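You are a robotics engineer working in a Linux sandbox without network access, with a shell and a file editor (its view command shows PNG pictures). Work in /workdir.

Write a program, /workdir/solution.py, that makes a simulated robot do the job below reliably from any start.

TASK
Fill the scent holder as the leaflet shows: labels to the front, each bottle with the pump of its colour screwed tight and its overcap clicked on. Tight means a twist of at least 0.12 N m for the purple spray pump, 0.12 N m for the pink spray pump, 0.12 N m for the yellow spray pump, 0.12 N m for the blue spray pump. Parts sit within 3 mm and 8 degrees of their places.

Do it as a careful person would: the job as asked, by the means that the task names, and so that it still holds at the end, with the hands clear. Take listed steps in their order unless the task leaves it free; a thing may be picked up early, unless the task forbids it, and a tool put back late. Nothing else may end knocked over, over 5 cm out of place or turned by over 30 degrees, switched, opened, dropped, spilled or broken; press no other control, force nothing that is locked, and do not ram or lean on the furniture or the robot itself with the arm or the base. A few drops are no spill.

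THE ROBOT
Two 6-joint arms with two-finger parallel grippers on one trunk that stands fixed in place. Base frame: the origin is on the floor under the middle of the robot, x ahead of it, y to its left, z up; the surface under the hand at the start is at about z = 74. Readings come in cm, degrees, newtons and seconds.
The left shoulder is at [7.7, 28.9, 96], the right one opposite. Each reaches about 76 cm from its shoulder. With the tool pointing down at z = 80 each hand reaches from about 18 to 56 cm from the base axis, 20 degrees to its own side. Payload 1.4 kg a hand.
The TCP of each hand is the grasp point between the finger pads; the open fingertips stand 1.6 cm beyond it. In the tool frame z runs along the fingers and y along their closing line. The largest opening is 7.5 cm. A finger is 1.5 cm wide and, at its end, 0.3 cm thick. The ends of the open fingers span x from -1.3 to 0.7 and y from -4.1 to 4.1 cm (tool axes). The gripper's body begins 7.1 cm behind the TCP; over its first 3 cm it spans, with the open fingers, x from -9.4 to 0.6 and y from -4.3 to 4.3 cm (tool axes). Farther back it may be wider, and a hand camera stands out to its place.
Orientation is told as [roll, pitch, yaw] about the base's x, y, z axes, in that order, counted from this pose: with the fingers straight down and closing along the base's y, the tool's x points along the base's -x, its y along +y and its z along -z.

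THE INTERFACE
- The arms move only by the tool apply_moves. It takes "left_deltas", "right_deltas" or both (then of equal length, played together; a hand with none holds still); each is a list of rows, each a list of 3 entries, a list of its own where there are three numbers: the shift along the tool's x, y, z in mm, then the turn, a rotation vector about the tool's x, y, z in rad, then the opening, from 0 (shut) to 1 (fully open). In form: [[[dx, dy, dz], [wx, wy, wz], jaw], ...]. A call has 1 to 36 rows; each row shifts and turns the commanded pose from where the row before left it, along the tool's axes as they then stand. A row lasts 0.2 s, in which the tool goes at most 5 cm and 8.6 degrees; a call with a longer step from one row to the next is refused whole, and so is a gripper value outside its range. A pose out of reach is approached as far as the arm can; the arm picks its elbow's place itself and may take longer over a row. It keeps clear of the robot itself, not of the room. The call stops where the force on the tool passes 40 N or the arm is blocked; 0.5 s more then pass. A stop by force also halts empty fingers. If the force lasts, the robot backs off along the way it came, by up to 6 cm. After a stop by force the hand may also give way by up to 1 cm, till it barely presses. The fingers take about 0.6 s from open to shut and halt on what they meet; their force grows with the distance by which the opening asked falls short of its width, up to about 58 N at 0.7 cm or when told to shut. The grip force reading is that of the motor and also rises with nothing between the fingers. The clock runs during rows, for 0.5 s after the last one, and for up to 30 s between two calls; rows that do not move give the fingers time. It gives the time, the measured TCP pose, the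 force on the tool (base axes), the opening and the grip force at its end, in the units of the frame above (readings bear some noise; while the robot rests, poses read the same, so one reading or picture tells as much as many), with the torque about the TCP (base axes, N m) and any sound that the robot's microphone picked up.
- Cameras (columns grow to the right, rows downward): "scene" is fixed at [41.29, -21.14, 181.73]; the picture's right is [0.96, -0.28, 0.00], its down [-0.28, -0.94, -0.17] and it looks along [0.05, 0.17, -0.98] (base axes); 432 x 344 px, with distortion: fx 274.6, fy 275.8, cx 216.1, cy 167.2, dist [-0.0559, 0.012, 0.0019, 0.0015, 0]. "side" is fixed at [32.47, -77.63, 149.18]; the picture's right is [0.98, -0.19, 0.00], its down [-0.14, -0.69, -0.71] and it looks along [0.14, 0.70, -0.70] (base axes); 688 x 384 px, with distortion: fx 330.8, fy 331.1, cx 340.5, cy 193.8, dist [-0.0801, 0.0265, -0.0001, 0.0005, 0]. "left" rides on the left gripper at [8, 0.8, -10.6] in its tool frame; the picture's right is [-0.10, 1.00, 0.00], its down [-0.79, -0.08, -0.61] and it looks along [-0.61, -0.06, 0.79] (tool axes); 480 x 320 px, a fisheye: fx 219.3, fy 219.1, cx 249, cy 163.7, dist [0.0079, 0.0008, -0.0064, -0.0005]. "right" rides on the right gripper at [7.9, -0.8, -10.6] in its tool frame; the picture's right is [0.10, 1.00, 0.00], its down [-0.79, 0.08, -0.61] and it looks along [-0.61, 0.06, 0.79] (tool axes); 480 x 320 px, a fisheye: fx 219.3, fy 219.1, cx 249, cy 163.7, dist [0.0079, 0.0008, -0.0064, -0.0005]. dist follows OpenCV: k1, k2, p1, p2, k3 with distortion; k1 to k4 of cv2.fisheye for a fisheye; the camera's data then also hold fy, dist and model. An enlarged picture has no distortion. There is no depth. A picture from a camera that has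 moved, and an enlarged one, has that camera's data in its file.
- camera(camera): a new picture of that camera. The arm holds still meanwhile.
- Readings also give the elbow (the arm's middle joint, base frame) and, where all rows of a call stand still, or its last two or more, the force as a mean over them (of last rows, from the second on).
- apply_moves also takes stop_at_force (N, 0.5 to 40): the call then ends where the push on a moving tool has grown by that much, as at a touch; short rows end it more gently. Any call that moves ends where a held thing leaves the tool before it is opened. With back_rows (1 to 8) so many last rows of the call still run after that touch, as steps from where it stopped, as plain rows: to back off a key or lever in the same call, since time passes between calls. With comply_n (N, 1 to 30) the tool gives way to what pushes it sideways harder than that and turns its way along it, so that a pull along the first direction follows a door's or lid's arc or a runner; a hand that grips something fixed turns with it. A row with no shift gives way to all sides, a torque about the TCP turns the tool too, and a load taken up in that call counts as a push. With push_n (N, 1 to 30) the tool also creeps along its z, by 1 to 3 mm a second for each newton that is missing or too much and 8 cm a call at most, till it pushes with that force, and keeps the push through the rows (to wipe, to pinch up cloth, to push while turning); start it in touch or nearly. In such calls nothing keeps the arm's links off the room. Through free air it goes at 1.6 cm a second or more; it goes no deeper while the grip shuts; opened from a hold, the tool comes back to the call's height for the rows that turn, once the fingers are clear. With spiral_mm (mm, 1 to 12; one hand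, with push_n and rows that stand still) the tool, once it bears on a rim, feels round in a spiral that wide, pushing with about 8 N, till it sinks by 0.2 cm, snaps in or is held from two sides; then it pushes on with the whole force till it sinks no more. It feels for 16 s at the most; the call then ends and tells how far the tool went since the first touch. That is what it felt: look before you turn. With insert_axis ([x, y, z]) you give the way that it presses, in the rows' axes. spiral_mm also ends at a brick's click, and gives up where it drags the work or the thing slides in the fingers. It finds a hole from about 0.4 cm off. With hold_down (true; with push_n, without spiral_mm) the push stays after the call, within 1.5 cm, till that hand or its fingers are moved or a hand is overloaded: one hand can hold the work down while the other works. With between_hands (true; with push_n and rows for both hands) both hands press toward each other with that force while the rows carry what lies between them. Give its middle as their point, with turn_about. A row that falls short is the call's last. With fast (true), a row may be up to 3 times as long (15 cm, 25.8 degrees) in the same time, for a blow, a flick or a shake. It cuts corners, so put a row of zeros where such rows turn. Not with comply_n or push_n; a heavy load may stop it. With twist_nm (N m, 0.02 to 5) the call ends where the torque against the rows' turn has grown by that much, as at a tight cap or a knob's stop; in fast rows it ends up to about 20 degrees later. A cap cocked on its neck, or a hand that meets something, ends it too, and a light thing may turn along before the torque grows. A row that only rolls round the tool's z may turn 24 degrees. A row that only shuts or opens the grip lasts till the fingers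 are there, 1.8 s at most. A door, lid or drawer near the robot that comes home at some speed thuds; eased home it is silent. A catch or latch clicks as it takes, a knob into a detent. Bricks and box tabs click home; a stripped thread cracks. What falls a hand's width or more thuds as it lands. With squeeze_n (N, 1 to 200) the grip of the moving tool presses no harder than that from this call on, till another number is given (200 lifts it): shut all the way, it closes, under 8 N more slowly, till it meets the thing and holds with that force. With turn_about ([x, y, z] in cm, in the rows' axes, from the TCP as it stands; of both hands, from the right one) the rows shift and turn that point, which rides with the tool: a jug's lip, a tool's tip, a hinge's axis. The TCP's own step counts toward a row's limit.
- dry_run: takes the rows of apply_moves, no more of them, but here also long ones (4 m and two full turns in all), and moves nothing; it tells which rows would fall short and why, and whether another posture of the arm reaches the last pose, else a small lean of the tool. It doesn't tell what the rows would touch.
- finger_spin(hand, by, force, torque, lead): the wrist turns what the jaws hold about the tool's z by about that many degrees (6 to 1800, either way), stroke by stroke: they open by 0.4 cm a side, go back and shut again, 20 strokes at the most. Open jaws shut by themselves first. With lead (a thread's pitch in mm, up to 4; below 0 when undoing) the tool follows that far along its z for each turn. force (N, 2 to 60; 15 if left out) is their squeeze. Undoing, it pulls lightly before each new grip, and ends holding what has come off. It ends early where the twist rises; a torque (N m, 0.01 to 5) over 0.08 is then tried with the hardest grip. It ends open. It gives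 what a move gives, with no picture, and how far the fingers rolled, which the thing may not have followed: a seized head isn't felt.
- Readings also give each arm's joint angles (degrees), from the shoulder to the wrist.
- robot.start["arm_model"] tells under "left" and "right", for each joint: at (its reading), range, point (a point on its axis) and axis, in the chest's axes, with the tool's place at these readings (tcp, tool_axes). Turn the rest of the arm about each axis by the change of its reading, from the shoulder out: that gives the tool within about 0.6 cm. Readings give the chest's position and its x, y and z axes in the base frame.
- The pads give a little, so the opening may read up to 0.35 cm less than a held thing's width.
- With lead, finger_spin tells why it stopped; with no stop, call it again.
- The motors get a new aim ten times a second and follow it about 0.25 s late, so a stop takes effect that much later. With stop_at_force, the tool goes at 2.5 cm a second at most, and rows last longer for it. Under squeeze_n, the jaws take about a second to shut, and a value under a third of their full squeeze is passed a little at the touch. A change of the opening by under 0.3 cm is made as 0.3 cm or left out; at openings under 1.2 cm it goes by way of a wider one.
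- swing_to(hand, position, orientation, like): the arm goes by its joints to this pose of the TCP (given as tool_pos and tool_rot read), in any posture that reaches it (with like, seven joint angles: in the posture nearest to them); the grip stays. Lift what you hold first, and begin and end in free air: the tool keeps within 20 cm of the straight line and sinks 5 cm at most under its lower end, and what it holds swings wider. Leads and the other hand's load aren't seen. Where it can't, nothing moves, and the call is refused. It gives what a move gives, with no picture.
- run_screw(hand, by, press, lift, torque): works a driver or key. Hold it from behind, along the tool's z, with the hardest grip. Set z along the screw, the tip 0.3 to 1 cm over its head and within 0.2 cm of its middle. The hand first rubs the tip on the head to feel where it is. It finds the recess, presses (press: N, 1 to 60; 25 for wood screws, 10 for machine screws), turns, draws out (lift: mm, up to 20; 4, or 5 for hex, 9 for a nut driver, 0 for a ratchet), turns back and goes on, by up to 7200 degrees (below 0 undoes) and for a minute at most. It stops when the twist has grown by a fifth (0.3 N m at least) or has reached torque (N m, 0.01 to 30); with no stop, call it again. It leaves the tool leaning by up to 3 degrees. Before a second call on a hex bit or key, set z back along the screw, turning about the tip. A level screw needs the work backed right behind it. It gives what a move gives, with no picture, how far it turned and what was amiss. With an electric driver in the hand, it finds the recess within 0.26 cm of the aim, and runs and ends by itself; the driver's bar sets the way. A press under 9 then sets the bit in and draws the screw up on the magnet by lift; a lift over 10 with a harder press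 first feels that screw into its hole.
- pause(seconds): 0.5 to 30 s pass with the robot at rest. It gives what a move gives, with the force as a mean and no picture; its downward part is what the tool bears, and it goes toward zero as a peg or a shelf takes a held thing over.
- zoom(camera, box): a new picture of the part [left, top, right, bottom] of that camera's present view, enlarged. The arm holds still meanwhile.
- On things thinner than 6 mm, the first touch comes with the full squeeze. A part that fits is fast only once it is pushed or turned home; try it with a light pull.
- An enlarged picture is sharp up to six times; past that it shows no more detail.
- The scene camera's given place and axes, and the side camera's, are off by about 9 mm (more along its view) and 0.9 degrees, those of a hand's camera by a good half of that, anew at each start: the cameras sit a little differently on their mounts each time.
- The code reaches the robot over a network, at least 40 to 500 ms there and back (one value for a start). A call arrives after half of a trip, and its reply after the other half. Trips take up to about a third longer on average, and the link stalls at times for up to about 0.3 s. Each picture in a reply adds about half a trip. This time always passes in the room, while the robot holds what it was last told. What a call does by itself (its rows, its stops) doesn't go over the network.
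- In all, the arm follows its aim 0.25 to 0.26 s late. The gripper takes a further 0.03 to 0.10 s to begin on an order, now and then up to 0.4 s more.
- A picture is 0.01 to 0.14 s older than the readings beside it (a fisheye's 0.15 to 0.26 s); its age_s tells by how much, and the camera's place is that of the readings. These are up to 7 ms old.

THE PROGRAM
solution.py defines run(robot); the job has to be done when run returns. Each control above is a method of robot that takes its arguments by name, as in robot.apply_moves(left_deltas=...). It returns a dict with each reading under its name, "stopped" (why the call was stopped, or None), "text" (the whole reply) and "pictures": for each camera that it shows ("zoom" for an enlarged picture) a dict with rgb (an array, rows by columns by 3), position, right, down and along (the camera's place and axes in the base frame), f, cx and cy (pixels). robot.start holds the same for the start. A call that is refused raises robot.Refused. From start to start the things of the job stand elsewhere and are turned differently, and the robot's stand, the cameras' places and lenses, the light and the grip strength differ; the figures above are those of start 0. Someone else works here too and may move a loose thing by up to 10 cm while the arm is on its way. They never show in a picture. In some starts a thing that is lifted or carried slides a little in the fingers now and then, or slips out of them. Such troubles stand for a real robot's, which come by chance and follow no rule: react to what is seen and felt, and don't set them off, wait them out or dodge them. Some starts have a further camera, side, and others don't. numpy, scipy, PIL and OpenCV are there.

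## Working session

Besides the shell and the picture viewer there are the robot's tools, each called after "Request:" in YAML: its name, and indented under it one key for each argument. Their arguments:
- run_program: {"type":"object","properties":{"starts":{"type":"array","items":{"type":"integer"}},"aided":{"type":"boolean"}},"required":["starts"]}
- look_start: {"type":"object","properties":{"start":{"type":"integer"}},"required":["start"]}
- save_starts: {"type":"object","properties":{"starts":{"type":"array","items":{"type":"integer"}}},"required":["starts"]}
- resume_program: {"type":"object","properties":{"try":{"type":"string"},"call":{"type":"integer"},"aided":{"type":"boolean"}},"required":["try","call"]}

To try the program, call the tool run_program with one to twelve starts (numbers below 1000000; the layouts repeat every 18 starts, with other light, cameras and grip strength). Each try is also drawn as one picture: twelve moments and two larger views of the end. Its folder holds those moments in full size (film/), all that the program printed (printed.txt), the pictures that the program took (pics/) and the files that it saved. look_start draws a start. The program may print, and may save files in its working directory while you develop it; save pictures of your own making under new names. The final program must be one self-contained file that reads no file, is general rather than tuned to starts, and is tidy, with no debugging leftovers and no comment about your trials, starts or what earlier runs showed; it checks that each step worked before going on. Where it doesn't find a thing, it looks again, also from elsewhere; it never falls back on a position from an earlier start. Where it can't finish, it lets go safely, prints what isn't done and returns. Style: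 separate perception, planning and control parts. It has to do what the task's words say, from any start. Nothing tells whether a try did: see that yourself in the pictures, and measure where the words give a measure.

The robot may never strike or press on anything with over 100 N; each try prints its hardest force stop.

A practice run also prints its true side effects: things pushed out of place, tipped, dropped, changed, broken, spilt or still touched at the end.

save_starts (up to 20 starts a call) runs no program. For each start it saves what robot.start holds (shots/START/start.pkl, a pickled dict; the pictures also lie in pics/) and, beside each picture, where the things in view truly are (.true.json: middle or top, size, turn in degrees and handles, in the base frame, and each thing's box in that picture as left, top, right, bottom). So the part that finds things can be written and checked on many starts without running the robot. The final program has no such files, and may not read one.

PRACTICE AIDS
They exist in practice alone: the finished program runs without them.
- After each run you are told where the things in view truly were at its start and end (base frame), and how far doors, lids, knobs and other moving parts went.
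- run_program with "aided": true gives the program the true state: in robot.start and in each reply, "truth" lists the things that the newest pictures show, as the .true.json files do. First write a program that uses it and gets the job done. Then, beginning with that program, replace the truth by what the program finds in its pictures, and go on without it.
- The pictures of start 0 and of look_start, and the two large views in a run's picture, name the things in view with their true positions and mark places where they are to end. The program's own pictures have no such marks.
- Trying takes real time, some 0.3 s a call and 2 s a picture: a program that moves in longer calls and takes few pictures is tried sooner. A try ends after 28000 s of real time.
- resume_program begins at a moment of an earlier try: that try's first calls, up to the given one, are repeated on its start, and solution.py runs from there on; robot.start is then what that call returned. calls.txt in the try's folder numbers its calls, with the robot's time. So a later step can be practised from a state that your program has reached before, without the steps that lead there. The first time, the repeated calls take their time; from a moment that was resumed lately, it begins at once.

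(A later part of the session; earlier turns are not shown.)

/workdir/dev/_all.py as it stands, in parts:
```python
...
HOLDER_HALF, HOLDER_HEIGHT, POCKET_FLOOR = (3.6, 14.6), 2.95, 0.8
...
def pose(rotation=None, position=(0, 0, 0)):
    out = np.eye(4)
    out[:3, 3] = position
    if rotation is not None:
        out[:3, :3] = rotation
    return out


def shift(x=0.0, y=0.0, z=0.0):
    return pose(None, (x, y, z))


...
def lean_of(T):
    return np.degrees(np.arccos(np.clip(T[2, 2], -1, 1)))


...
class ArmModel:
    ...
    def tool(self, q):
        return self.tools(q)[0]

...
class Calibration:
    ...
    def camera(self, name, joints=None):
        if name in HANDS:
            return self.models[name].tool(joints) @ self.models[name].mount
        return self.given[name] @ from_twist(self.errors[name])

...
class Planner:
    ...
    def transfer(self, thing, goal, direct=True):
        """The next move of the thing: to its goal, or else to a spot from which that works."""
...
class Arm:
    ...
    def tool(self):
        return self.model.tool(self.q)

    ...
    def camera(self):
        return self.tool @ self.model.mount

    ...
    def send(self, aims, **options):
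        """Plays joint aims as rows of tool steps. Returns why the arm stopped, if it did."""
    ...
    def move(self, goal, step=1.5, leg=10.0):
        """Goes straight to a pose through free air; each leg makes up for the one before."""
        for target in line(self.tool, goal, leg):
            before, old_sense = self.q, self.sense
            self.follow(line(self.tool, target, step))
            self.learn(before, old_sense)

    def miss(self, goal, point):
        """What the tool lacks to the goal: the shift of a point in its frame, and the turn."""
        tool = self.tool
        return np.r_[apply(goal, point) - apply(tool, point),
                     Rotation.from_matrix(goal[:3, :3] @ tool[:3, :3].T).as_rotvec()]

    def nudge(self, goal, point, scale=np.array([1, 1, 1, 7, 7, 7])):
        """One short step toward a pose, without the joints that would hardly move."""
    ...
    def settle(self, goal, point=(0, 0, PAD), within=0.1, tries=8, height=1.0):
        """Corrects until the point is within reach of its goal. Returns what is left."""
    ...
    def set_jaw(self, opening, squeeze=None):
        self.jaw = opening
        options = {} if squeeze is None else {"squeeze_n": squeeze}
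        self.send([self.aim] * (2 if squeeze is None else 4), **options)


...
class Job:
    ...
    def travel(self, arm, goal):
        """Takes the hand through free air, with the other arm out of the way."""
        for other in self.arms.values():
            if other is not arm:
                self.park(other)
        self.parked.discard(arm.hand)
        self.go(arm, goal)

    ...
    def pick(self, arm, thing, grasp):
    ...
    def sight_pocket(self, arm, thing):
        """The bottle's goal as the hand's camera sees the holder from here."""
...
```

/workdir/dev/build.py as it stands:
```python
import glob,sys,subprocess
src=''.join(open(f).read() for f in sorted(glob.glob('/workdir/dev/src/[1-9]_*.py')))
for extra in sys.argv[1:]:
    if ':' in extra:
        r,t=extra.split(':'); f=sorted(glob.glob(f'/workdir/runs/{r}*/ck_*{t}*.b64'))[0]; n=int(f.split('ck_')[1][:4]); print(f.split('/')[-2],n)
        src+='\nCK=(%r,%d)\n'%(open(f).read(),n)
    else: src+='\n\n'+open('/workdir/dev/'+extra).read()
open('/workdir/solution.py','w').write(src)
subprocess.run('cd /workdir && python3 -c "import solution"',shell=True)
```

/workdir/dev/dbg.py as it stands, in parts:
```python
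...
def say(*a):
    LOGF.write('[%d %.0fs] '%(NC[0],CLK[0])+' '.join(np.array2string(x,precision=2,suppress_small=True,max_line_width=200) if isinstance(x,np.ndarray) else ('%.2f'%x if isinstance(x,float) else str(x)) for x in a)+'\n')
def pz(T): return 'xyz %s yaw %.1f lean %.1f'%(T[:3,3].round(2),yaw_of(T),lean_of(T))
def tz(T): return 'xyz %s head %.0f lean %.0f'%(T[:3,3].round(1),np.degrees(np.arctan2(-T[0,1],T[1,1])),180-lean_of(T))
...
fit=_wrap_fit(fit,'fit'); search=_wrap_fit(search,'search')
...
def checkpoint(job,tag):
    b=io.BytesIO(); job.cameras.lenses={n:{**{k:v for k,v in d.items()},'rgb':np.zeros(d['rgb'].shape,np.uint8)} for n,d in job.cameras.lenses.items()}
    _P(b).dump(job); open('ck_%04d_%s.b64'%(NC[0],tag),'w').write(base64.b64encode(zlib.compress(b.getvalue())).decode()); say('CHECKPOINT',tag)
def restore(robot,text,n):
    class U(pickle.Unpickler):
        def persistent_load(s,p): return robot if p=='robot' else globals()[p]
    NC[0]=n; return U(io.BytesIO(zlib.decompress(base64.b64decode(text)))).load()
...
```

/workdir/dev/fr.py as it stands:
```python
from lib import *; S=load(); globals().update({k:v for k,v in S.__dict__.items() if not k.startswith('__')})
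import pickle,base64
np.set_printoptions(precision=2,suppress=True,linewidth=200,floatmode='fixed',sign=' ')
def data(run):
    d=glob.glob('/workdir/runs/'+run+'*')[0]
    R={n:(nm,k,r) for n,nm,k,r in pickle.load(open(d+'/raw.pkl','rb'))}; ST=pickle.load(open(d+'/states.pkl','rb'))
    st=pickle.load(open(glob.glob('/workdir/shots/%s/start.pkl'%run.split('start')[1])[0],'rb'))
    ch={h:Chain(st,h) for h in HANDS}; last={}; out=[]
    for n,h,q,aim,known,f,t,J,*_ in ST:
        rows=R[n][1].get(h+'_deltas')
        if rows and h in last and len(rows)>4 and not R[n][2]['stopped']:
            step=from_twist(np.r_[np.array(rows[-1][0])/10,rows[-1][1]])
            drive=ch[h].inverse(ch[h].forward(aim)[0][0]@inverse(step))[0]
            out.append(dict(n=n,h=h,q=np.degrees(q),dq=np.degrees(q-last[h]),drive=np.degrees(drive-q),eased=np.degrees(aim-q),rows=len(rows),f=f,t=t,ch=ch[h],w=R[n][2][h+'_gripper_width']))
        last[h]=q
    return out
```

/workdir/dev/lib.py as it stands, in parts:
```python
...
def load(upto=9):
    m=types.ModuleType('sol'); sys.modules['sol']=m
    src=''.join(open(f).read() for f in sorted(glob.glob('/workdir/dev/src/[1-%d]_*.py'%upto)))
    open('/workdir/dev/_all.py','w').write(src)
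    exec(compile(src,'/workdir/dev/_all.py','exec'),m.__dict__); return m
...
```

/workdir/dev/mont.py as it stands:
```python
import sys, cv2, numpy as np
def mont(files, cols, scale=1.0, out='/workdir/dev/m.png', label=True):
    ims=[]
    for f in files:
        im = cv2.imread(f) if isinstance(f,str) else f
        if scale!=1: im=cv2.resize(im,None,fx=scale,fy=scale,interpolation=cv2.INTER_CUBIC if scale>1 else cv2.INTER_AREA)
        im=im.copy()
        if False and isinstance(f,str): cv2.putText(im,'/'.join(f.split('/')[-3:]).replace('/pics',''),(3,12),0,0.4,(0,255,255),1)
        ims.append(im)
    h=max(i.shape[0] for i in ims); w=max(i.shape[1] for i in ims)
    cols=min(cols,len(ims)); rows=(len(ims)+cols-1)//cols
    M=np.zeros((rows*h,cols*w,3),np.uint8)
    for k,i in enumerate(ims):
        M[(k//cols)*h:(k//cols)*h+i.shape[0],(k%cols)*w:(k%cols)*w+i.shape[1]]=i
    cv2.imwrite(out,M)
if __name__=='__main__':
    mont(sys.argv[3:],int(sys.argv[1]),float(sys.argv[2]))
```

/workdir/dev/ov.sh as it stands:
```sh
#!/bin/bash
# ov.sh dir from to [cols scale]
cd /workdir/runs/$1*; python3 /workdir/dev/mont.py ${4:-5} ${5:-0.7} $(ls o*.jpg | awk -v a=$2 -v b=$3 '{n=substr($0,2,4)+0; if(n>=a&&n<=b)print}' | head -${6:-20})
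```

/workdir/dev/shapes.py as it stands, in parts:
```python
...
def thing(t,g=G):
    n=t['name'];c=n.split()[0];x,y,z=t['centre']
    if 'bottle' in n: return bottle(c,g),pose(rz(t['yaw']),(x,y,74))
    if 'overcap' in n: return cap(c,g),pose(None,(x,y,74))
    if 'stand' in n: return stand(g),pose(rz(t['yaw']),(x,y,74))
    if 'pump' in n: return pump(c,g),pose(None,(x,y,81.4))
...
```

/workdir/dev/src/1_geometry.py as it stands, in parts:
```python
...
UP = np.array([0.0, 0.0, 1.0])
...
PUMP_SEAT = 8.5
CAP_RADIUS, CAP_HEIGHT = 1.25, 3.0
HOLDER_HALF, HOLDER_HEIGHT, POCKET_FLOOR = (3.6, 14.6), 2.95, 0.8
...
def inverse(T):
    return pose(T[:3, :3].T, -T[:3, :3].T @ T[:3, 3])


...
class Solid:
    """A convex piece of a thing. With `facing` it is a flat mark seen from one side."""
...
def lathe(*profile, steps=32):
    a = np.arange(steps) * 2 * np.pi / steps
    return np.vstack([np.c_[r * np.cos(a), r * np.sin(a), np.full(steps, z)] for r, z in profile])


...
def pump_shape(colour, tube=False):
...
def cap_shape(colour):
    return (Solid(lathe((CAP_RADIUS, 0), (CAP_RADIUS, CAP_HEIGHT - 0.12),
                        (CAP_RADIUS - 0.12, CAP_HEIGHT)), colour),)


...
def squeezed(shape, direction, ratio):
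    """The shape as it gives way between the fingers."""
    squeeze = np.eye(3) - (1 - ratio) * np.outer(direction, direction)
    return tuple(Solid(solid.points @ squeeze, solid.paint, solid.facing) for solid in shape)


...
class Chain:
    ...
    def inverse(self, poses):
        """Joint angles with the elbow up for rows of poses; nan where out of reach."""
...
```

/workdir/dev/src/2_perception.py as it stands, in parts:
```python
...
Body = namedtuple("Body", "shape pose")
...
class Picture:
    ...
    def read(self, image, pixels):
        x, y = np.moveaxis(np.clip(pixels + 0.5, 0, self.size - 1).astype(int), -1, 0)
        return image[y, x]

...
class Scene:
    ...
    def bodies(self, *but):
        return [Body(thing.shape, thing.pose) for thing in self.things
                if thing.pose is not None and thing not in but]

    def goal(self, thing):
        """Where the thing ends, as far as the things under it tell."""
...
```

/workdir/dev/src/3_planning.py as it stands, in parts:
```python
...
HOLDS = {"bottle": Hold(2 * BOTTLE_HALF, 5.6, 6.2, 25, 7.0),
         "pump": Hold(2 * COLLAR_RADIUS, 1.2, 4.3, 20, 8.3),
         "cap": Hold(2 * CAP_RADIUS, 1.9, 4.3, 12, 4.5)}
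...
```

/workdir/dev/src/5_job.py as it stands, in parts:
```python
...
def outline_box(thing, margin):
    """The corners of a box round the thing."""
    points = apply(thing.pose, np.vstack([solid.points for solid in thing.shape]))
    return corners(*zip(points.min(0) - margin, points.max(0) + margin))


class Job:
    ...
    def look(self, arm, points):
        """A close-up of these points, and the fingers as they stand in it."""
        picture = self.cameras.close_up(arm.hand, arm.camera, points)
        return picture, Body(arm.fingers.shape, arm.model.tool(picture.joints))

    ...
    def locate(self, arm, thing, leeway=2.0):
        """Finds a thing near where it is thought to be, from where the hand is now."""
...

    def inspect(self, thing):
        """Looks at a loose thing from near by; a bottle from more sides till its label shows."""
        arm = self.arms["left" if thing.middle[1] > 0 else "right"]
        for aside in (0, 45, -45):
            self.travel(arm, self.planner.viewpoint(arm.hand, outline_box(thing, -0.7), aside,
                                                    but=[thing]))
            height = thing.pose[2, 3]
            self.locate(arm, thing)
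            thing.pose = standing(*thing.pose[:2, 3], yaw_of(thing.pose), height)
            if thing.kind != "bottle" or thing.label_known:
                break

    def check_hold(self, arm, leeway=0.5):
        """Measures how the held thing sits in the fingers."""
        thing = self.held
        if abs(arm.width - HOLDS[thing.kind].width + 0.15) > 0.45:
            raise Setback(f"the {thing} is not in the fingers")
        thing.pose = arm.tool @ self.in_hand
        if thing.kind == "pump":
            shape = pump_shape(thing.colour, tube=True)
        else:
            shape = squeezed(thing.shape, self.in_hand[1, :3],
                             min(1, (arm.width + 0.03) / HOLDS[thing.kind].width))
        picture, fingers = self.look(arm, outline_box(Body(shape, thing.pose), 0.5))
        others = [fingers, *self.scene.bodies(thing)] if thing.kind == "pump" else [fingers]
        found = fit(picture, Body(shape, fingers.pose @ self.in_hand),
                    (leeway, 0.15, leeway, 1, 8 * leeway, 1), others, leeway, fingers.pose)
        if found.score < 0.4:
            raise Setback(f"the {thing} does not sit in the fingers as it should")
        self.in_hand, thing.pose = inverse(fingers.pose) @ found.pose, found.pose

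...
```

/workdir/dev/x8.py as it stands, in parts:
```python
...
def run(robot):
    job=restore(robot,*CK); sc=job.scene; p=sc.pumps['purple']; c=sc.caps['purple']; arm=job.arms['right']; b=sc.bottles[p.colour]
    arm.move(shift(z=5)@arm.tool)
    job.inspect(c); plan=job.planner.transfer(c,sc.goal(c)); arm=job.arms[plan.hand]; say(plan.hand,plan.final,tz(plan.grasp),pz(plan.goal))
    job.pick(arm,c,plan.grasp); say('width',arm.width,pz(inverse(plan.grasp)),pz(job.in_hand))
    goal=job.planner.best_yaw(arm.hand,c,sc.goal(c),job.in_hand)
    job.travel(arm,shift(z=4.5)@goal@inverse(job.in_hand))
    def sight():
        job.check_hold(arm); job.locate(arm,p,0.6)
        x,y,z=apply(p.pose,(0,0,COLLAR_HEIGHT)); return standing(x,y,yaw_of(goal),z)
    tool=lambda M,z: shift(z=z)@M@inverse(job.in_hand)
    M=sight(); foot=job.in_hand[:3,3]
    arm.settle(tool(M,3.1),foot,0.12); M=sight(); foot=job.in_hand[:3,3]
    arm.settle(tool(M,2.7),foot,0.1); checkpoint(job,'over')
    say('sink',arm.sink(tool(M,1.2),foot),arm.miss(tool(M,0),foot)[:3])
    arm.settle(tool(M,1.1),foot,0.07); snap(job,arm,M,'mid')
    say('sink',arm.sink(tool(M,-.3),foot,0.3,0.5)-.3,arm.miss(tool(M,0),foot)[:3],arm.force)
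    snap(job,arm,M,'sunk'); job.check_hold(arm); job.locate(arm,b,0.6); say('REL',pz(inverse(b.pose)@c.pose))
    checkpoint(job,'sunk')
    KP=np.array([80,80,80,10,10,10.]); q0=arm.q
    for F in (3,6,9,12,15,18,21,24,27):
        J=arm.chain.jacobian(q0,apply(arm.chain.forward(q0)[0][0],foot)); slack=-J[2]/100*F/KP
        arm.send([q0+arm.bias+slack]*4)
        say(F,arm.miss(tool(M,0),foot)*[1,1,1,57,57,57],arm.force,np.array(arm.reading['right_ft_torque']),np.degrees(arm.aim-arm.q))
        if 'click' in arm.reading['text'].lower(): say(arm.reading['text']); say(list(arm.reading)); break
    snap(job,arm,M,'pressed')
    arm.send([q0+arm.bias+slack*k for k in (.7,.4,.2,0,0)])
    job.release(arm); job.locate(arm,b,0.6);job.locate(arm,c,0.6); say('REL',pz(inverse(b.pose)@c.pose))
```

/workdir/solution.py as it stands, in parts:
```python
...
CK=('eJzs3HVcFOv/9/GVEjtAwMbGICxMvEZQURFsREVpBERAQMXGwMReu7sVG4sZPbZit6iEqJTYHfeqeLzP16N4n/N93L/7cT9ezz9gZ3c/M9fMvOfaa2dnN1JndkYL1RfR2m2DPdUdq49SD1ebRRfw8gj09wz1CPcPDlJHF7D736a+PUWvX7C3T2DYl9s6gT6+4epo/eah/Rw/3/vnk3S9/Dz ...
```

View /workdir/dev/m.png

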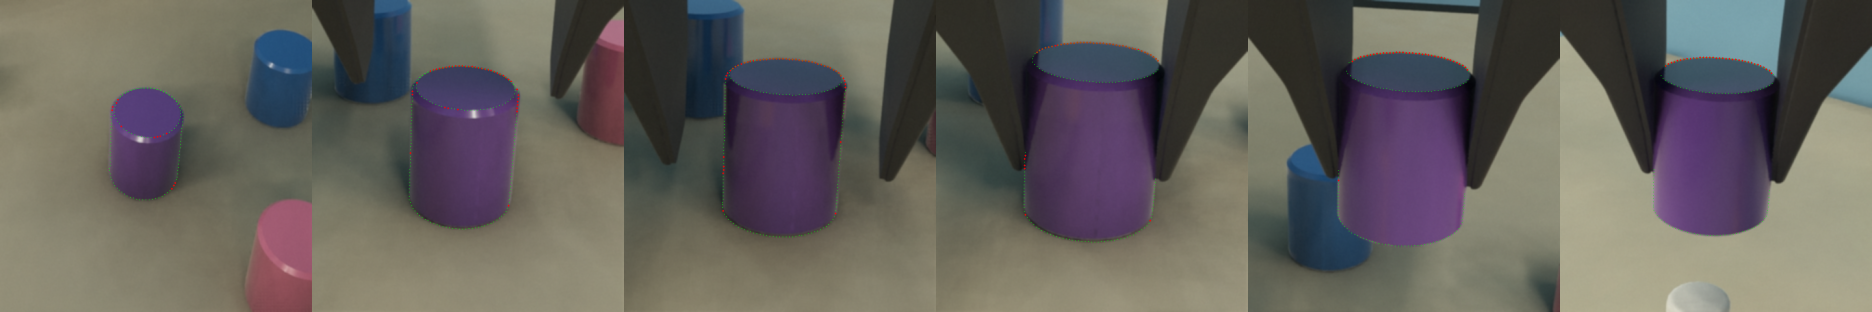

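```bash
cd /workdir/dev && cat > ed.py <<'EOF'
def sub(f,a,b,n=1):
    f={'g':'src/1_geometry.py','p':'src/2_perception.py','l':'src/3_planning.py','c':'src/4_control.py','j':'src/5_job.py'}.get(f,f)
    s=open(f).read(); assert s.count(a)>=1,(f,a); assert n==0 or s.count(a)==n,(f,a,s.count(a)); open(f,'w').write(s.replace(a,b))
EOF
python3 - <<'EOF'
from ed import sub
sub('g','CAP_RADIUS, CAP_HEIGHT = 1.25, 3.0','CAP_RADIUS, CAP_HEIGHT = 1.235, 3.0')
sub('g','''    return (Solid(lathe((CAP_RADIUS, 0), (CAP_RADIUS, CAP_HEIGHT - 0.12),
                        (CAP_RADIUS - 0.12, CAP_HEIGHT)), colour),)
''','''    top = (CAP_RADIUS - 0.105, CAP_HEIGHT)
    return (Solid(lathe((CAP_RADIUS, 0), (CAP_RADIUS, CAP_HEIGHT - 0.1), top), colour),
            Solid(lathe(top), "any", UP))
''')
sub('j','''        if thing.kind == "pump":
            shape = pump_shape(thing.colour, tube=True)
        else:
            shape = squeezed(thing.shape, self.in_hand[1, :3],
                             min(1, (arm.width + 0.03) / HOLDS[thing.kind].width))
''','''        shape = pump_shape(thing.colour, tube=True) if thing.kind == "pump" else thing.shape
        if thing.kind == "bottle":
            shape = squeezed(shape, self.in_hand[1, :3],
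                             min(1, (arm.width + 0.03) / HOLDS[thing.kind].width))
''')
sub('j','''    def inspect(self''','''    def refine(self, arm, thing, spread=(0.3, 0.3, 0.4, 0.5, 0.5, 1)):
        """Fits a thing whose place is nearly known. Tells whether it is there."""
        picture, fingers = self.look(arm, outline_box(thing, 0.8))
        found = fit(picture, Body(thing.shape, thing.pose), spread,
                    [*self.scene.bodies(thing), fingers])
        if found.score > 0.5:
            thing.pose = found.pose
        return found.score > 0.5

    def inspect(self''')
sub('x8.py',"job.check_hold(arm); job.locate(arm,p,0.6)","job.check_hold(arm); job.locate(arm,b,0.6); p.pose=sc.goal(p); job.refine(arm,p); say('REL',pz(inverse(b.pose)@p.pose))")
sub('x8.py',"job.locate(arm,b,0.6);job.locate(arm,c,0.6)","job.locate(arm,b,0.6);job.refine(arm,c)")
EOF
python3 build.py dbg.py x8.py 026_start1:t5
```

```text
026_start1 503
```

Request:
resume_program:
  try: "026_start1"
  call: 503

```text
start 1: the program ran to its end; ended at 1110 s after 79 calls; force stops 1, the hardest at 49 N; side effects: none; picture: runs/028_start1/film.png
truly, at the start (base frame, cm): purple scent bottle middle [66.8, 29.3, 78.9], turned -93.0 degrees; pink scent bottle middle [40.2, 13.3, 78.9], turned -84.0 degrees; yellow scent bottle middle [40.2, 26.4, 78.9], turned -107.0 degrees; blue scent bottle middle [47.2, 16.7, 78.9], turned -72.0 degrees; purple spray pump middle [57.4, -42.5, 80.0], turned -71.0 degrees; purple overcap middle [39.3, -38.2, 75.5], turned -68.0 degrees; pink spray pump middle [53.8, -31.9, 80.0], turned -71.0 degrees; pink overcap middle [34.2, -41.7, 75.5], turned -66.0 degrees; yellow spray pump middle [59.2, -47.8, 80.0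], turned -71.0 degrees; yellow overcap middle [43.5, -31.0, 75.5], turned 150.0 degrees; blue spray pump middle [55.6, -37.2, 80.0], turned -71.0 degrees; blue overcap middle [41.7, -44.2, 75.5], turned -90.0 degrees; pump stand middle [56.5, -39.8, 77.7], turned -71.0 degrees
truly, at the end (base frame, cm): purple scent bottle middle [48.0, 4.9, 79.7], turned -90.0 degrees; pink scent bottle middle [48.1, -2.3, 79.7], turned -90.0 degrees; yellow scent bottle middle [48.1, -9.6, 79.7], turned -90.0 degrees; blue scent bottle middle [47.9, -16.7, 79.7], turned -89.0 degrees; purple spray pump middle [48.0, 4.9, 81.9], turned 25.0 degrees; purple overcap middle [48.0, 4.9, 86.4], turned 86.0 degrees; pink spray pump middle [53.8, -31.9, 80.0], turned -71.0 degrees; pink overcap middle [34.2, -41.7, 75.5], turned -66.0 degrees; yellow spray pump middle [59.2, -47.8, 80.0], turned -71.0 degrees; yellow overcap middle [43.5, -31.0, 75.5], turned 150.0 degrees; blue spray pump middle [55.6, -37.2, 80.0], turned -71.0 degrees; blue overcap middle [41.7, -44.2, 75.5], turned -90.0 degrees; leaflet middle [80.4, -14.6, 87.3], turned -94.0 degrees
```

```bash
cd /workdir/dev && cut -c1-200 ../runs/028_start1/log.txt | tail -n +7; ./ov.sh 028_start1 528 999 6 0.5 24
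```

```text
[509 999s]     search purple 0.85 xyz [ 39.98 -37.85  74.09] yaw -3.0 lean 0.1
[511 1003s]     settle [-0.05  0.21  0.17] -> [ 0.05 -0.06 -0.17] 0.09 in 2
[514 1008s]     settle [-0.08  0.04 -0.3 ] -> [0.01 0.01 0.01] 0.02 in 2
[515 1008s]     search purple 0.78 xyz [ 39.99 -37.96  74.12] yaw -12.9 lean 0.2
[518 1014s]     settle [ 0.02 -0.08  0.04] -> [-0.14  0.03 -0.02] 0.14 in 3
[520 1017s]     fit purple 0.71 xyz [ 40.24 -38.06  74.16] yaw -13.1 lean 0.2
[524 1024s]     fit purple 0.71 xyz [ 40.22 -38.23  78.66] yaw -13.1 lean 0.5
[524 1024s] width 2.46 xyz [ 0.95 -0.    2.55] yaw 90.0 lean 150.0 xyz [ 0.79 -0.01  2.67] yaw 89.8 lean 150.2
[524 1024s] go right xyz [48.4  4.7 92. ] head 49 lean 30
[527 1036s]     fit purple 0.77 xyz [48.76  5.08 89.15] yaw 138.9 lean 0.2
[528 1036s]     search purple 0.70 xyz [48.54  5.14 74.6 ] yaw -92.5 lean 0.5
[529 1036s]     fit purple 0.95 xyz [48.61  5.16 83.12] yaw -92.5 lean 0.5
[529 1036s] REL xyz [0.   0.   8.52] yaw 0.0 lean 0.0
[537 1051s]     settle [-0.22  0.05 -1.4 ] -> [-0.05 -0.08 -0.2 ] 0.23 in 8
[538 1051s]     fit purple 0.77 xyz [48.65  5.21 87.95] yaw 138.6 lean 0.3
[539 1051s]     search purple 0.70 xyz [48.55  5.16 74.62] yaw -92.6 lean 0.5
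[540 1051s]     fit purple 0.92 xyz [48.68  5.24 83.06] yaw -92.6 lean 0.4
[540 1051s] REL xyz [-0.07  0.06  8.45] yaw -0.0 lean 0.2
[543 1057s]     settle [ 0.01  0.01 -0.65] -> [ 0.   -0.05 -0.07] 0.09 in 3
[543 1057s] CHECKPOINT over
[548 1066s] sink 0.28 [-0.21 -0.15 -1.48]
[555 1078s]     settle [-0.21 -0.15 -0.38] -> [0.01 0.01 0.05] 0.06 in 7
[562 1087s] sink 0.23 [-0.37 -0.24 -0.23] [2.9 1.2 4.8]
[565 1087s]     fit purple 0.65 xyz [48.89  5.39 84.83] yaw 138.7 lean 0.7
[566 1087s]     search purple 0.74 xyz [48.63  5.17 74.6 ] yaw -90.7 lean 1.0
[566 1087s] REL xyz [-0.15  0.09 10.24] yaw -130.6 lean 0.6
[566 1087s] CHECKPOINT sunk
[567 1090s] 3 [-0.17 -0.19 -0.22  0.74 -0.37  0.07] [1.8 1.3 2.8] [ 0.05 -0.07  0.03] [-0.05  0.25  1.46  0.47 -0.3   0.13]
[568 1092s] 6 [-0.11 -0.09 -0.17  0.86 -0.54  0.12] [2.5 2.5 6.8] [ 0.08 -0.12  0.  ] [ 0.    1.43  2.06  1.76 -0.22  0.14]
[569 1093s] 9 [-0.02 -0.07 -0.08  0.98 -0.67  0.07] [3.9 2.3 8.8] [ 0.1  -0.06  0.03] [-0.05  2.56  2.64  3.15 -0.16  0.17]
[570 1095s] 12 [ 0.01  0.11 -0.    1.15 -0.67  0.12] [ 3.3  2.5 12.8] [ 0.06 -0.02  0.  ] [ 0.04  3.91  2.84  4.76 -0.19  0.28]
[571 1096s] TEXT heard: snap
[571 1096s] 15 [ 0.11  0.32  0.23  1.46 -0.95  0.24] [-0.4 -0.4 11.6] [ 0.14 -0.14 -0.04] [ 0.11  5.05  3.15  6.18 -0.21  0.3 ]
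[572 1098s] 18 [ 0.22  0.34  0.37  1.59 -1.07  0.19] [ 0.9  1.3 14.1] [ 0.1  -0.08 -0.04] [ 0.06  6.2   3.57  7.71 -0.16  0.32]
[573 1099s] STOP stopped in row 4 (right hand): the force on the tool passed its limit at 49 N (the readings are from after the stop); the commanded pose is now the measured one
[573 1099s] 21 [ 1.92  1.93  3.51  5.45 -5.76  0.69] [-0.3 -0.6  2.7] [-0.01 -0.01 -0.02] [ 0.1  -0.87  0.76 -0.85 -0.25  0.11]
[574 1101s] 24 [ 2.29  2.21  3.77  6.27 -6.41  0.5 ] [-0.3 -0.8 14.5] [ 0.21 -0.24  0.  ] [ 0.1   5.79  3.82  7.18 -0.5   0.25]
[575 1103s] 27 [ 2.42  2.33  3.92  6.55 -6.63  0.53] [ 1.2  0.6 18.3] [ 0.25 -0.3   0.01] [ 0.09  6.88  4.32  8.51 -0.53  0.26]
[578 1105s] release right
[581 1109s]     search purple 0.66 xyz [48.53  5.28 74.7 ] yaw -89.3 lean 0.7
[582 1109s]     fit purple 0.46 xyz [46.93  3.56 81.63] yaw 138.1 lean 7.6
[582 1109s] REL xyz [ 1.84 -1.76  6.59] yaw -132.6 lean 6.9
[582 1109s] END real 113 s
```

View /workdir/dev/m.png

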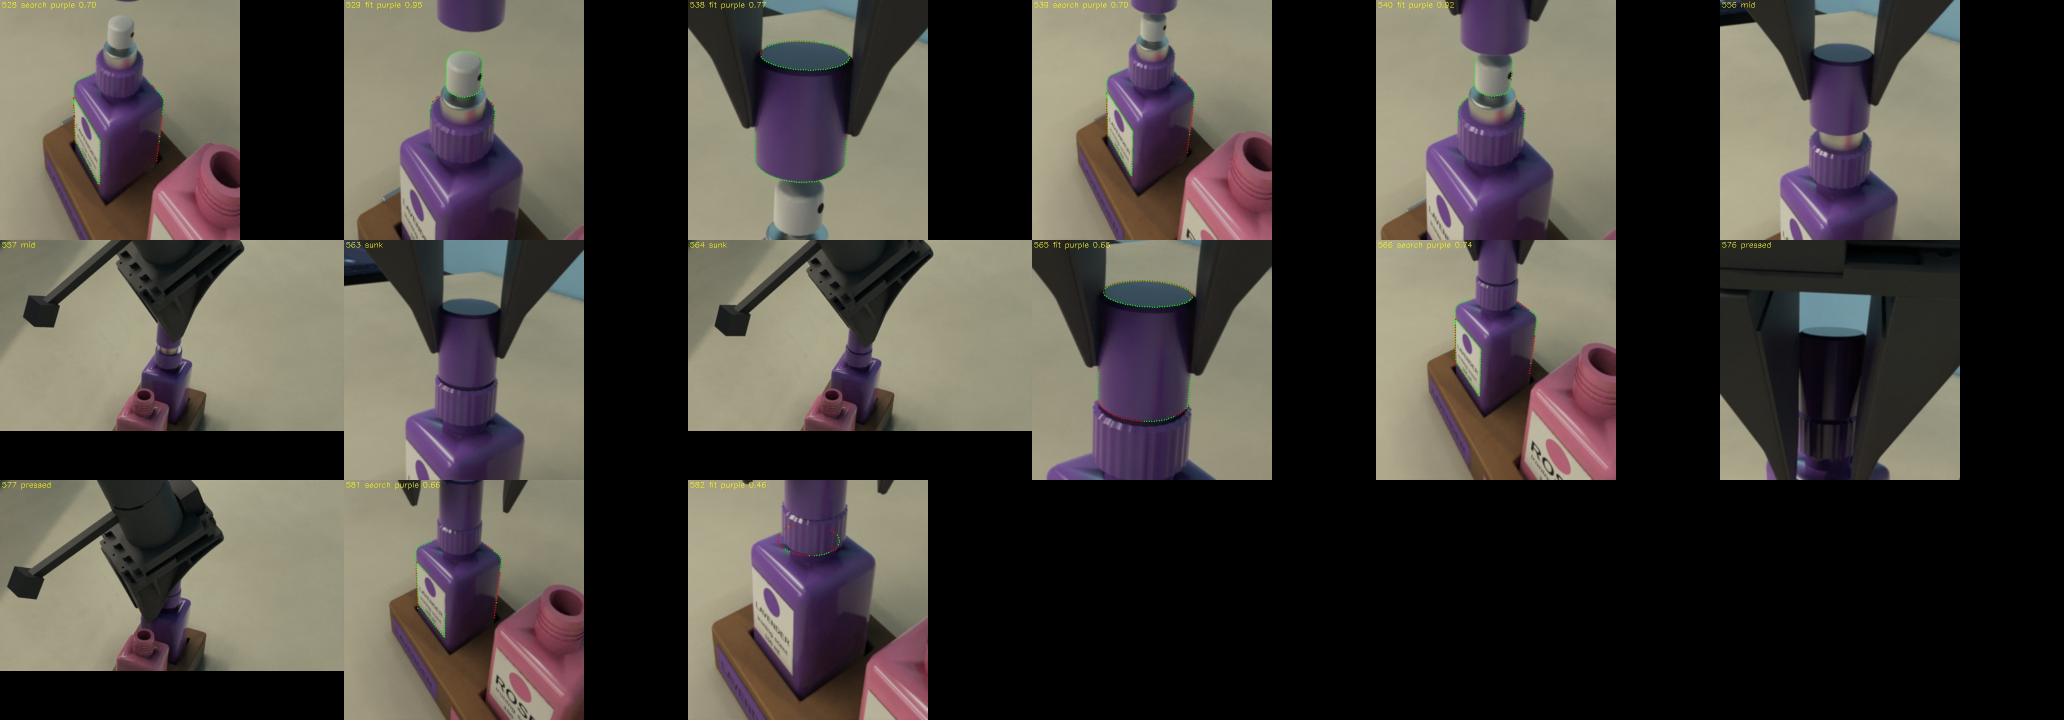

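```bash
cd /workdir/dev && cat > /tmp/t.py <<'EOF'
exec(open('fr.py').read())
for r,a,b in (('024_start1',309,342),('028_start1',530,562)):
  for o in data(r):
    if a<=o['n']<=b: print(o['n'],o['dq'][:4],'drive',o['drive'][:4],o['rows'],o['f'],o['t'])
R=pickle.load(open('../runs/028_start1/raw.pkl','rb'))
for n,nm,k,r in R:
    if n==571: print(r)
EOF
python3 - < /tmp/t.py
```

```text
310 [ 0.00 -0.14  0.76 -0.72] drive [ 0.45 -2.26  0.69 -0.86] 5 [ 4.20  2.60 -0.10] [-0.06  0.00  0.01]
311 [-0.00 -1.08  0.42 -0.19] drive [ 0.46 -2.02  0.59 -0.86] 5 [ 6.80  5.20  3.00] [-0.05  0.03  0.02]
312 [-0.01  0.08  0.27 -0.22] drive [ 0.47 -1.09  0.69 -0.99] 5 [ 2.40  1.40  1.10] [-0.02  0.01  0.00]
315 [ 0.04 -0.08  0.76 -0.95] drive [ 0.43 -1.01  0.49 -0.63] 5 [ 4.10  3.30  0.60] [-0.04  0.01  0.00]
316 [-0.04 -0.08  0.27 -0.05] drive [ 0.46 -2.13  0.52 -0.22] 5 [ 5.30  5.30  1.70] [-0.05  0.03 -0.02]
317 [ 0.01 -0.15  0.42  0.05] drive [ 0.45 -2.12  0.20 -0.27] 5 [ 1.00  1.10  0.10] [-0.03 -0.01  0.04]
318 [ 0.00 -0.15 -0.23 -0.07] drive [ 0.44 -2.06 -1.24 -0.75] 5 [-2.90 -2.10 -2.30] [-0.03 -0.05  0.02]
319 [ 0.04 -0.01  0.32 -0.46] drive [ 0.41  1.51  0.39 -0.83] 5 [ 1.70  0.40  1.30] [-0.10  0.06 -0.02]
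320 [ 0.00  0.18  0.59 -0.80] drive [ 0.41  1.39  0.57 -0.76] 5 [-8.60 -6.20 -3.00] [ 0.04 -0.06  0.01]
321 [ 0.02  0.18  0.40 -0.39] drive [ 0.39  1.21  1.05 -1.18] 5 [ 2.20  1.60  0.80] [-0.10  0.02 -0.01]
322 [-0.01 -0.01  1.13 -1.06] drive [ 0.40  0.21  0.62 -0.83] 5 [ 1.50  0.10  1.70] [-0.07  0.00  0.01]
323 [ 0.02 -0.05  1.20 -1.23] drive [ 0.38  0.27  0.35 -0.49] 5 [ 0.50 -0.30  0.30] [-0.08 -0.02  0.03]
324 [-0.01 -0.26  2.65 -2.73] drive [ 0.39 -2.11  0.95 -1.10] 7 [ 4.30  4.00  0.70] [-0.06 -0.02  0.01]
325 [ 0.02 -0.17  4.13 -3.59] drive [ 0.37 -2.07  0.58 -0.76] 8 [ 2.70  2.00 -0.40] [ 0.01  0.00 -0.05]
326 [-0.17  0.03  2.10 -1.92] drive [-0.04  1.45  0.80 -1.28] 7 [-0.50 -0.50  0.80] [-0.06  0.00  0.01]
329 [-0.03  0.95  1.79 -2.29] drive [-0.16  1.99 -0.27 -0.42] 5 [-1.00 -0.40 -0.10] [-0.09  0.02 -0.01]
330 [-0.17  0.77 -1.41  0.60] drive [-0.10  1.57 -0.89  0.49] 5 [-8.10 -5.00 -2.10] [-0.01 -0.10 -0.03]
331 [ 0.01 -0.18  0.21 -0.00] drive [ 0.11 -2.01  0.41  0.60] 5 [ 4.50  3.80  0.40] [-0.03 -0.03  0.01]
332 [-0.04 -0.05  0.22 -0.01] drive [ 0.15 -2.08  0.52  0.33] 5 [ 3.70  3.70 -0.20] [-0.02 -0.02  0.02]
337 [-0.01 -0.00  0.11  0.01] drive [ 0.18 -1.00  1.08 -0.98] 5 [ 2.30  2.70 -1.10] [-0.07 -0.01  0.00]
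338 [ 0.01  0.11  0.67 -1.03] drive [ 0.17  1.62  0.67 -0.35] 5 [-3.20 -1.90  0.40] [-0.01 -0.06 -0.01]
339 [-0.00  0.04 -0.01 -0.08] drive [ 0.17  1.67  1.22 -0.95] 5 [-3.60 -2.00  1.00] [-0.01 -0.03 -0.01]
340 [ 0.02  0.61  0.34 -0.66] drive [ 0.15  1.26  1.19 -0.74] 5 [ 1.90  2.90  2.40] [-0.11  0.04 -0.03]
341 [ 0.00 -0.01  0.09 -0.20] drive [ 0.15  0.20  1.34 -0.96] 5 [ 2.00  2.50  2.90] [-0.12  0.08 -0.01]
342 [-0.01  0.01  0.11 -0.30] drive [ 0.16  1.63  1.68 -1.25] 5 [ 2.30  2.60  4.90] [-0.05  0.03  0.00]
530 [ 0.22 -0.16  2.94 -2.38] drive [ 0.31  0.57  1.10 -1.25] 5 [-0.30 -0.30  0.40] [-0.03  0.07  0.01]
531 [-0.01 -0.18  1.52 -1.48] drive [ 0.15 -1.64  0.62 -0.84] 5 [ 1.20  0.90 -0.30] [-0.04 -0.01  0.03]
532 [-0.02 -0.09  0.12 -0.09] drive [ 0.17 -1.95  0.61 -0.85] 5 [ 5.70  3.70  0.90] [-0.10  0.02  0.01]
533 [-0.03 -0.01 -0.05  0.05] drive [ 0.18 -2.27  0.23 -0.57] 5 [ 4.20  3.80  0.00] [ 0.01 -0.05  0.01]
534 [ 0.01 -0.01 -0.01 -0.00] drive [ 0.38 -2.58  0.70 -0.95] 5 [ 2.80  1.10 -0.10] [-0.02 -0.03  0.00]
535 [ 0.05 -0.61  0.00  0.01] drive [ 0.39 -2.28  0.78 -1.07] 5 [ 1.50  0.60 -0.50] [-0.02 -0.02  0.02]
536 [ 0.07  0.10  0.05 -0.25] drive [ 0.14  0.76  0.88 -0.99] 5 [-2.90 -2.90 -1.20] [-0.01 -0.07 -0.01]
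537 [ 0.00 -0.02  0.06 -0.03] drive [ 0.14  0.89  1.01 -0.63] 5 [-1.40 -0.50  0.70] [-0.03  0.03  0.05]
541 [-0.00  0.27  0.07 -0.12] drive [ 0.14  1.17  1.33 -1.45] 5 [ 1.00 -0.30  1.90] [-0.08  0.01  0.02]
542 [ 0.01  0.02  1.22 -0.79] drive [ 0.13  1.43  0.42 -1.12] 5 [-2.50 -2.90 -0.20] [-0.06  0.01  0.01]
543 [-0.01  0.03 -0.58  0.00] drive [ 0.14  1.48 -0.94 -0.79] 5 [-4.40 -3.00 -1.30] [-0.03 -0.02  0.03]
544 [ 0.03  0.48 -0.11 -0.01] drive [ 0.11  1.26  0.89 -1.50] 5 [-5.80 -5.20 -0.30] [ 0.01  0.01 -0.01]
545 [-0.01 -0.06  0.43 -0.89] drive [ 0.12  0.41  0.94 -1.17] 5 [-0.20 -0.60  0.90] [-0.01  0.02 -0.07]
546 [-0.05  0.16  0.39 -0.50] drive [ 0.17  1.47  1.26 -1.46] 5 [-2.10 -0.10  0.50] [-0.02  0.01 -0.05]
547 [ 0.02  0.32  0.49 -0.62] drive [ 0.15  1.29  1.40 -1.57] 5 [ 2.50  2.10  2.40] [-0.05  0.09 -0.02]
548 [-0.02  0.10 -0.10  0.00] drive [ 0.17  0.28  2.06 -2.26] 5 [-2.40 -2.90 -0.60] [-0.03 -0.01 -0.05]
549 [ 0.07 -0.11  0.28 -0.42] drive [ 0.10 -1.75  1.42 -1.38] 5 [ 3.20  2.20  1.90] [-0.04  0.05 -0.01]
550 [ 0.03 -0.13  1.18 -0.30] drive [ 0.07 -1.88  1.37 -1.47] 5 [ 6.10  3.80  1.60] [-0.04  0.04 -0.05]
551 [ 0.01 -0.07  0.22 -0.39] drive [ 0.07 -2.06  1.38 -1.40] 5 [ 3.30  1.70  0.20] [ 0.00  0.02 -0.03]
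552 [-0.00  0.01 -0.01 -0.02] drive [ 0.07 -2.30  1.46 -1.06] 5 [ 3.10  2.10  0.50] [ 0.03  0.06  0.02]
553 [-0.05 -0.08  0.13 -0.08] drive [ 0.12 -2.47  1.44 -0.98] 5 [ 5.80  5.00  1.90] [-0.01  0.10  0.02]
554 [ 0.06 -0.14  0.02  0.04] drive [ 0.06 -2.49  1.02 -1.01] 5 [ 6.00  4.40  1.10] [ 0.00  0.04 -0.01]
555 [ 0.01 -0.02  0.06 -0.03] drive [ 0.06 -1.50  0.95 -0.98] 5 [ 5.60  4.70  1.50] [-0.05  0.08 -0.01]
558 [ 0.07  0.08  0.41 -0.68] drive [-0.02  0.80  1.44 -1.27] 5 [ 1.50  0.30  0.20] [ 0.01  0.04  0.04]
559 [-0.25  0.05  0.61 -0.52] drive [-0.14  0.84  1.35 -1.37] 5 [-0.70 -0.20  0.20] [-0.06  0.00 -0.04]
560 [-0.02 -0.04  0.48 -0.60] drive [ 0.06  0.99  1.38 -1.38] 5 [ 1.20  2.30  2.00] [-0.03  0.06 -0.08]
561 [ 0.02  0.03  0.32 -0.49] drive [ 0.04  1.06  1.57 -1.50] 5 [-2.50 -2.10  0.60] [-0.03  0.02 -0.02]
562 [ 0.02 -0.08  0.39 -1.21] drive [ 0.02  1.27  1.62 -0.85] 5 [ 2.90  1.20  4.80] [-0.06  0.01 -0.01]
{'stopped': None, 'text': "clock: 1096.2\nleft_tool_pos: [19.23, 49.86, 97.27]\nleft_tool_rot: [0.2, 0.5, 57.2]\nleft_wrist_force: [1.7, 0.3, 0.1]\nleft_mean force: [0.0, 0.24, 0.09]\nleft_ft_torque: [0.02, 0.01, 0.01]\nleft_gripper_width: 6.15\nleft_grasp_force: 0.0\nleft_joint angles: [-56.4, 2.7, 0.0, 103.5, 74.2, 90.2, 0.8]\nleft_elbow: [7.79, 32.7, 122.4]\nright_tool_pos: [47.73, 4.0, 86.94]\nright_tool_rot: [-1.3, -27.7, 49.1]\nright_wrist_force: [-0.4, -0.4, 11.6]\nright_mean force: [1.29, 0.65, 13.41]\nright_ft_torque: [0.14, -0.14, -0.04]\nright_gripper_width: 2.43\nright_grasp_force: 11.8\nright_joint angles: [38.8, 47.9, 0.0, 63.7, 40.9, 86.5, -9.1]\nright_elbow: [22.8, -16.51, 113.69]\nright joints allow a turn about the tool's z of: [130.0, -110.0]\nchest position: [-0.02, -0.02, 96.0]\nchest axes: [[1.0, 0.0, 0.0002], [0.0, 1.0, 0.0], [-0.0002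, 0.0, 1.0]]\nheard: snap", 'clock': 1096.2, 'left_tool_pos': [19.23, 49.86, 97.27], 'left_tool_rot': [0.2, 0.5, 57.2], 'left_wrist_force': [1.7, 0.3, 0.1], 'left_mean force': [0.0, 0.24, 0.09], 'left_ft_torque': [0.02, 0.01, 0.01], 'left_gripper_width': 6.15, 'left_grasp_force': 0.0, 'left_joint angles': [-56.4, 2.7, 0.0, 103.5, 74.2, 90.2, 0.8], 'left_elbow': [7.79, 32.7, 122.4], 'right_tool_pos': [47.73, 4.0, 86.94], 'right_tool_rot': [-1.3, -27.7, 49.1], 'right_wrist_force': [-0.4, -0.4, 11.6], 'right_mean force': [1.29, 0.65, 13.41], 'right_ft_torque': [0.14, -0.14, -0.04], 'right_gripper_width': 2.43, 'right_grasp_force': 11.8, 'right_joint angles': [38.8, 47.9, 0.0, 63.7, 40.9, 86.5, -9.1], 'right_elbow': [22.8, -16.51, 113.69], "right joints allow a turn about the tool's z of": [130.0, -110.0], 'chest position': [-0.02, -0.02, 96.0], 'chest axes': [[1.0, 0.0, 0.0002], [0.0, 1.0, 0.0], [-0.0002, 0.0, 1.0]], 'heard': 'snap'}
```

```bash
cd /workdir/dev && python3 - <<'EOF'
from ed import sub
sub('c','''            used &= abs(step) > np.where(np.sign(step) == self.sense, 1.1, 2.0) * self.STILL
''','''            least = np.where(np.sign(step) == self.sense, 1.1 * self.STILL, 0.22 * self.FRICTION)
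            lost = used & (abs(step) < least)
            used &= ~lost
''')
sub('c','''            lost = used & (abs(step) < least)
            used &= ~lost
''','''            used &= abs(step) > least
''')
EOF
cat > x9.py <<'EOF'
@guarded
def run(robot):
    job=restore(robot,*CK); sc=job.scene; b=sc.bottles['yellow']
    job.inspect(b); plan=job.planner.transfer(b,sc.goal(b),b.label_known); arm=job.arms[plan.hand]; say(b,b.label_odds,plan.hand,plan.final,tz(plan.grasp),pz(plan.goal))
    job.pick(arm,b,plan.grasp)
    depth = HOLDER_HEIGHT - POCKET_FLOOR; goal=sc.goal(b)
    job.travel(arm, shift(z=depth + 4) @ goal @ inverse(job.in_hand)); checkpoint(job,'over')
    for ahead,aside in ((0,0),(-.1,0),(-.2,0),(-.3,0),(-.45,0),(.1,0),(.25,0),(-.1,.15),(-.1,-.15),(-.1,.3),(-.1,-.3),(-.3,.25),(.1,-.25)):
        arm.move(shift(z=depth + 1.0) @ goal @ inverse(job.in_hand),0.5)
        job.check_hold(arm); goal = job.sight_pocket(arm, b); foot=job.in_hand[:3,3]
        along = arm.camera[:2, 2] / np.linalg.norm(arm.camera[:2, 2]); side=along[::-1]*[-1,1]; tool=goal@inverse(job.in_hand)
        target=shift(*ahead*along+aside*side)@tool
        def off(): m=-arm.miss(tool,foot); return np.r_[m[:2]@along,m[:2]@side,m[2],np.degrees(m[3:])]
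        arm.settle(shift(z=depth+0.2)@target,foot,0.07,height=0.4); o0=off(); tr=[]
        height=asked=arm.height(target,foot)
        while height>0.1 and height-asked<0.5:
            asked=min(asked,height)-0.3; arm.nudge(shift(z=asked)@target,foot); height=arm.height(target,foot); tr.append(off()[:3])
        say('TRY',ahead,aside,o0,'->',off(),arm.force); say('   trace',' '.join('%.2f,%.2f,%.2f'%tuple(t) for t in tr))
        b.pose=arm.tool@job.in_hand; arm.set_jaw(4.75); arm.send([arm.aim]*2)
        b.pose=goal; ok=job.refine(arm,b); 
        if not ok: b.pose=shift(z=1.7)@goal; ok=job.refine(arm,b,(.5,.5,.5,4,4,3))
        d=b.pose[:3,3]-goal[:3,3]; say('   EASED',ok,np.r_[d[:2]@along,d[:2]@side,d[2]],lean_of(b.pose))
        arm.settle(b.pose@plan.grasp,within=0.15); arm.set_jaw(0,25); job.in_hand=inverse(arm.tool)@b.pose
        arm.move(shift(z=1.2)@arm.tool,0.4)
EOF
python3 build.py dbg.py x9.py 021_start7:pink
```

```text
021_start7 148
```

Request:
resume_program:
  try: "021_start7"
  call: 148

```text
start 7: the program ran to its end; ended at 418 s after 106 calls; force stops 0; side effects: scent yellow is still touched; picture: runs/029_start7/film.png
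truly, at the start (base frame, cm): purple scent bottle middle [62.0, 29.2, 78.9], turned -67.0 degrees; pink scent bottle middle [33.8, 14.1, 78.9], turned 148.0 degrees; yellow scent bottle middle [51.4, 29.1, 78.9], turned -20.0 degrees; blue scent bottle middle [51.7, 21.2, 78.9], turned 110.0 degrees; purple spray pump middle [52.8, -36.0, 80.0], turned -97.0 degrees; purple overcap middle [33.9, -17.8, 75.5], turned -65.0 degrees; pink spray pump middle [54.1, -24.9, 80.0], turned -97.0 degrees; pink overcap middle [38.9, -35.9, 75.5], turned -63.0 degrees; yellow spray pump middle [52.1, -41.6, 80.0], turned -97.0 degrees; yellow overcap middle [38.3, -23.9, 75.5], turned -83.0 degrees; blue spray pump middle [53.4, -30.5, 80.0], turned -97.0 degrees; blue overcap middle [43.4, -41.7, 75.5], turned -103.0 degrees; pump stand middle [53.1, -33.3, 77.7], turned -97.0 degrees
truly, at the end (base frame, cm): purple scent bottle middle [48.1, 9.7, 79.7], turned -90.0 degrees; pink scent bottle middle [48.0, 2.6, 79.7], turned -90.0 degrees; yellow scent bottle middle [49.2, -4.5, 81.8], turned -90.0 degrees; blue scent bottle middle [51.7, 21.2, 78.9], turned 110.0 degrees; purple spray pump middle [52.8, -36.0, 80.0], turned -97.0 degrees; purple overcap middle [33.9, -17.8, 75.5], turned -65.0 degrees; pink spray pump middle [54.1, -24.9, 80.0], turned -97.0 degrees; pink overcap middle [38.9, -35.9, 75.5], turned -63.0 degrees; yellow spray pump middle [52.1, -41.6, 80.0], turned -97.0 degrees; yellow overcap middle [38.3, -23.9, 75.5], turned -83.0 degrees; blue spray pump middle [53.4, -30.5, 80.0], turned -97.0 degrees; blue overcap middle [43.4, -41.7, 75.5], turned -103.0 degrees; pump stand middle [53.1, -33.3, 77.7], turned -97.0 degrees; leaflet middle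 [79.2, -9.4, 87.3], turned -73.0 degrees
n
    try: main(Spy(robot))
         ~~~~^^^^^^^^^^^^
  File "solution.py", line 1671, in run
    job.check_hold(arm); goal = job.sight_pocket(arm, b); foot=job.in_hand[:3,3]
    ~~~~~~~~~~~~~~^^^^^
  File "solution.py", line 1494, in check_hold
    raise Setback(f"the {thing} does not sit in the fingers as it should")
<run_path>.Setback: the yellow bottle does not sit in the fingers as it should
```

```bash
cd /workdir/dev && grep -A30 Traceback ../runs/029_start7/log.txt; grep 'TRY\|trace\|EASED\|TEXT\|STOP' ../runs/029_start7/log.txt | cut -c1-220
```

```text
[254 418s] Traceback (most recent call last):
  File "solution.py", line 1656, in run
    try: main(Spy(robot))
         ~~~~^^^^^^^^^^^^
  File "solution.py", line 1671, in run
    job.check_hold(arm); goal = job.sight_pocket(arm, b); foot=job.in_hand[:3,3]
    ~~~~~~~~~~~~~~^^^^^
  File "solution.py", line 1494, in check_hold
    raise Setback(f"the {thing} does not sit in the fingers as it should")
<run_path>.Setback: the yellow bottle does not sit in the fingers as it should

[254 418s] END real 326 s
[179 312s] TRY 0 0 [-0.03 -0.01  2.39 -0.21 -0.34  0.02] -> [ 0.01 -0.05  1.75  0.15 -0.05  0.02] [-3.5  2.   3.5]
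[179 312s]    trace 0.02,-0.05,1.98 0.01,-0.02,1.78 0.02,-0.03,1.77 0.01,-0.05,1.75
[183 315s]    EASED True [ 0.03 -0.01  1.74] 1.87
[202 345s] TRY -0.10 0 [-0.09 -0.1   2.41 -0.17 -0.04 -0.17] -> [ 0.02  0.    1.74  0.03 -0.24 -0.02] [-3.8  3.1  1.9]
[202 345s]    trace -0.16,-0.02,2.11 -0.06,-0.10,1.92 0.01,-0.03,1.79 0.02,0.00,1.74
[206 348s]    EASED True [0.11 0.01 1.68] 2.20
[221 371s] TRY -0.20 0 [-0.15  0.03  2.43  0.03 -0.06  0.35] -> [ 0.03 -0.05  1.77  0.11 -0.27  0.12] [-6.   5.9 -0.2]
[221 371s]    trace -0.20,0.09,2.23 -0.19,0.01,2.24 -0.01,-0.11,1.80 0.03,-0.05,1.77
[224 374s]    EASED True [ 0.04  0.21 -0.  ] 0.59
[242 402s] TRY -0.30 0 [-0.31 -0.02  2.45  0.13 -0.17 -0.47] -> [-0.17 -0.2   1.72 -0.13 -0.5  -0.14] [-2.2  2.3  1. ]
[242 402s]    trace -0.32,-0.03,2.46 -0.31,-0.02,2.20 -0.24,-0.09,1.85 -0.16,-0.18,1.72 -0.17,-0.20,1.72
[246 405s]    EASED False [0.  0.  1.7] 0.60
```

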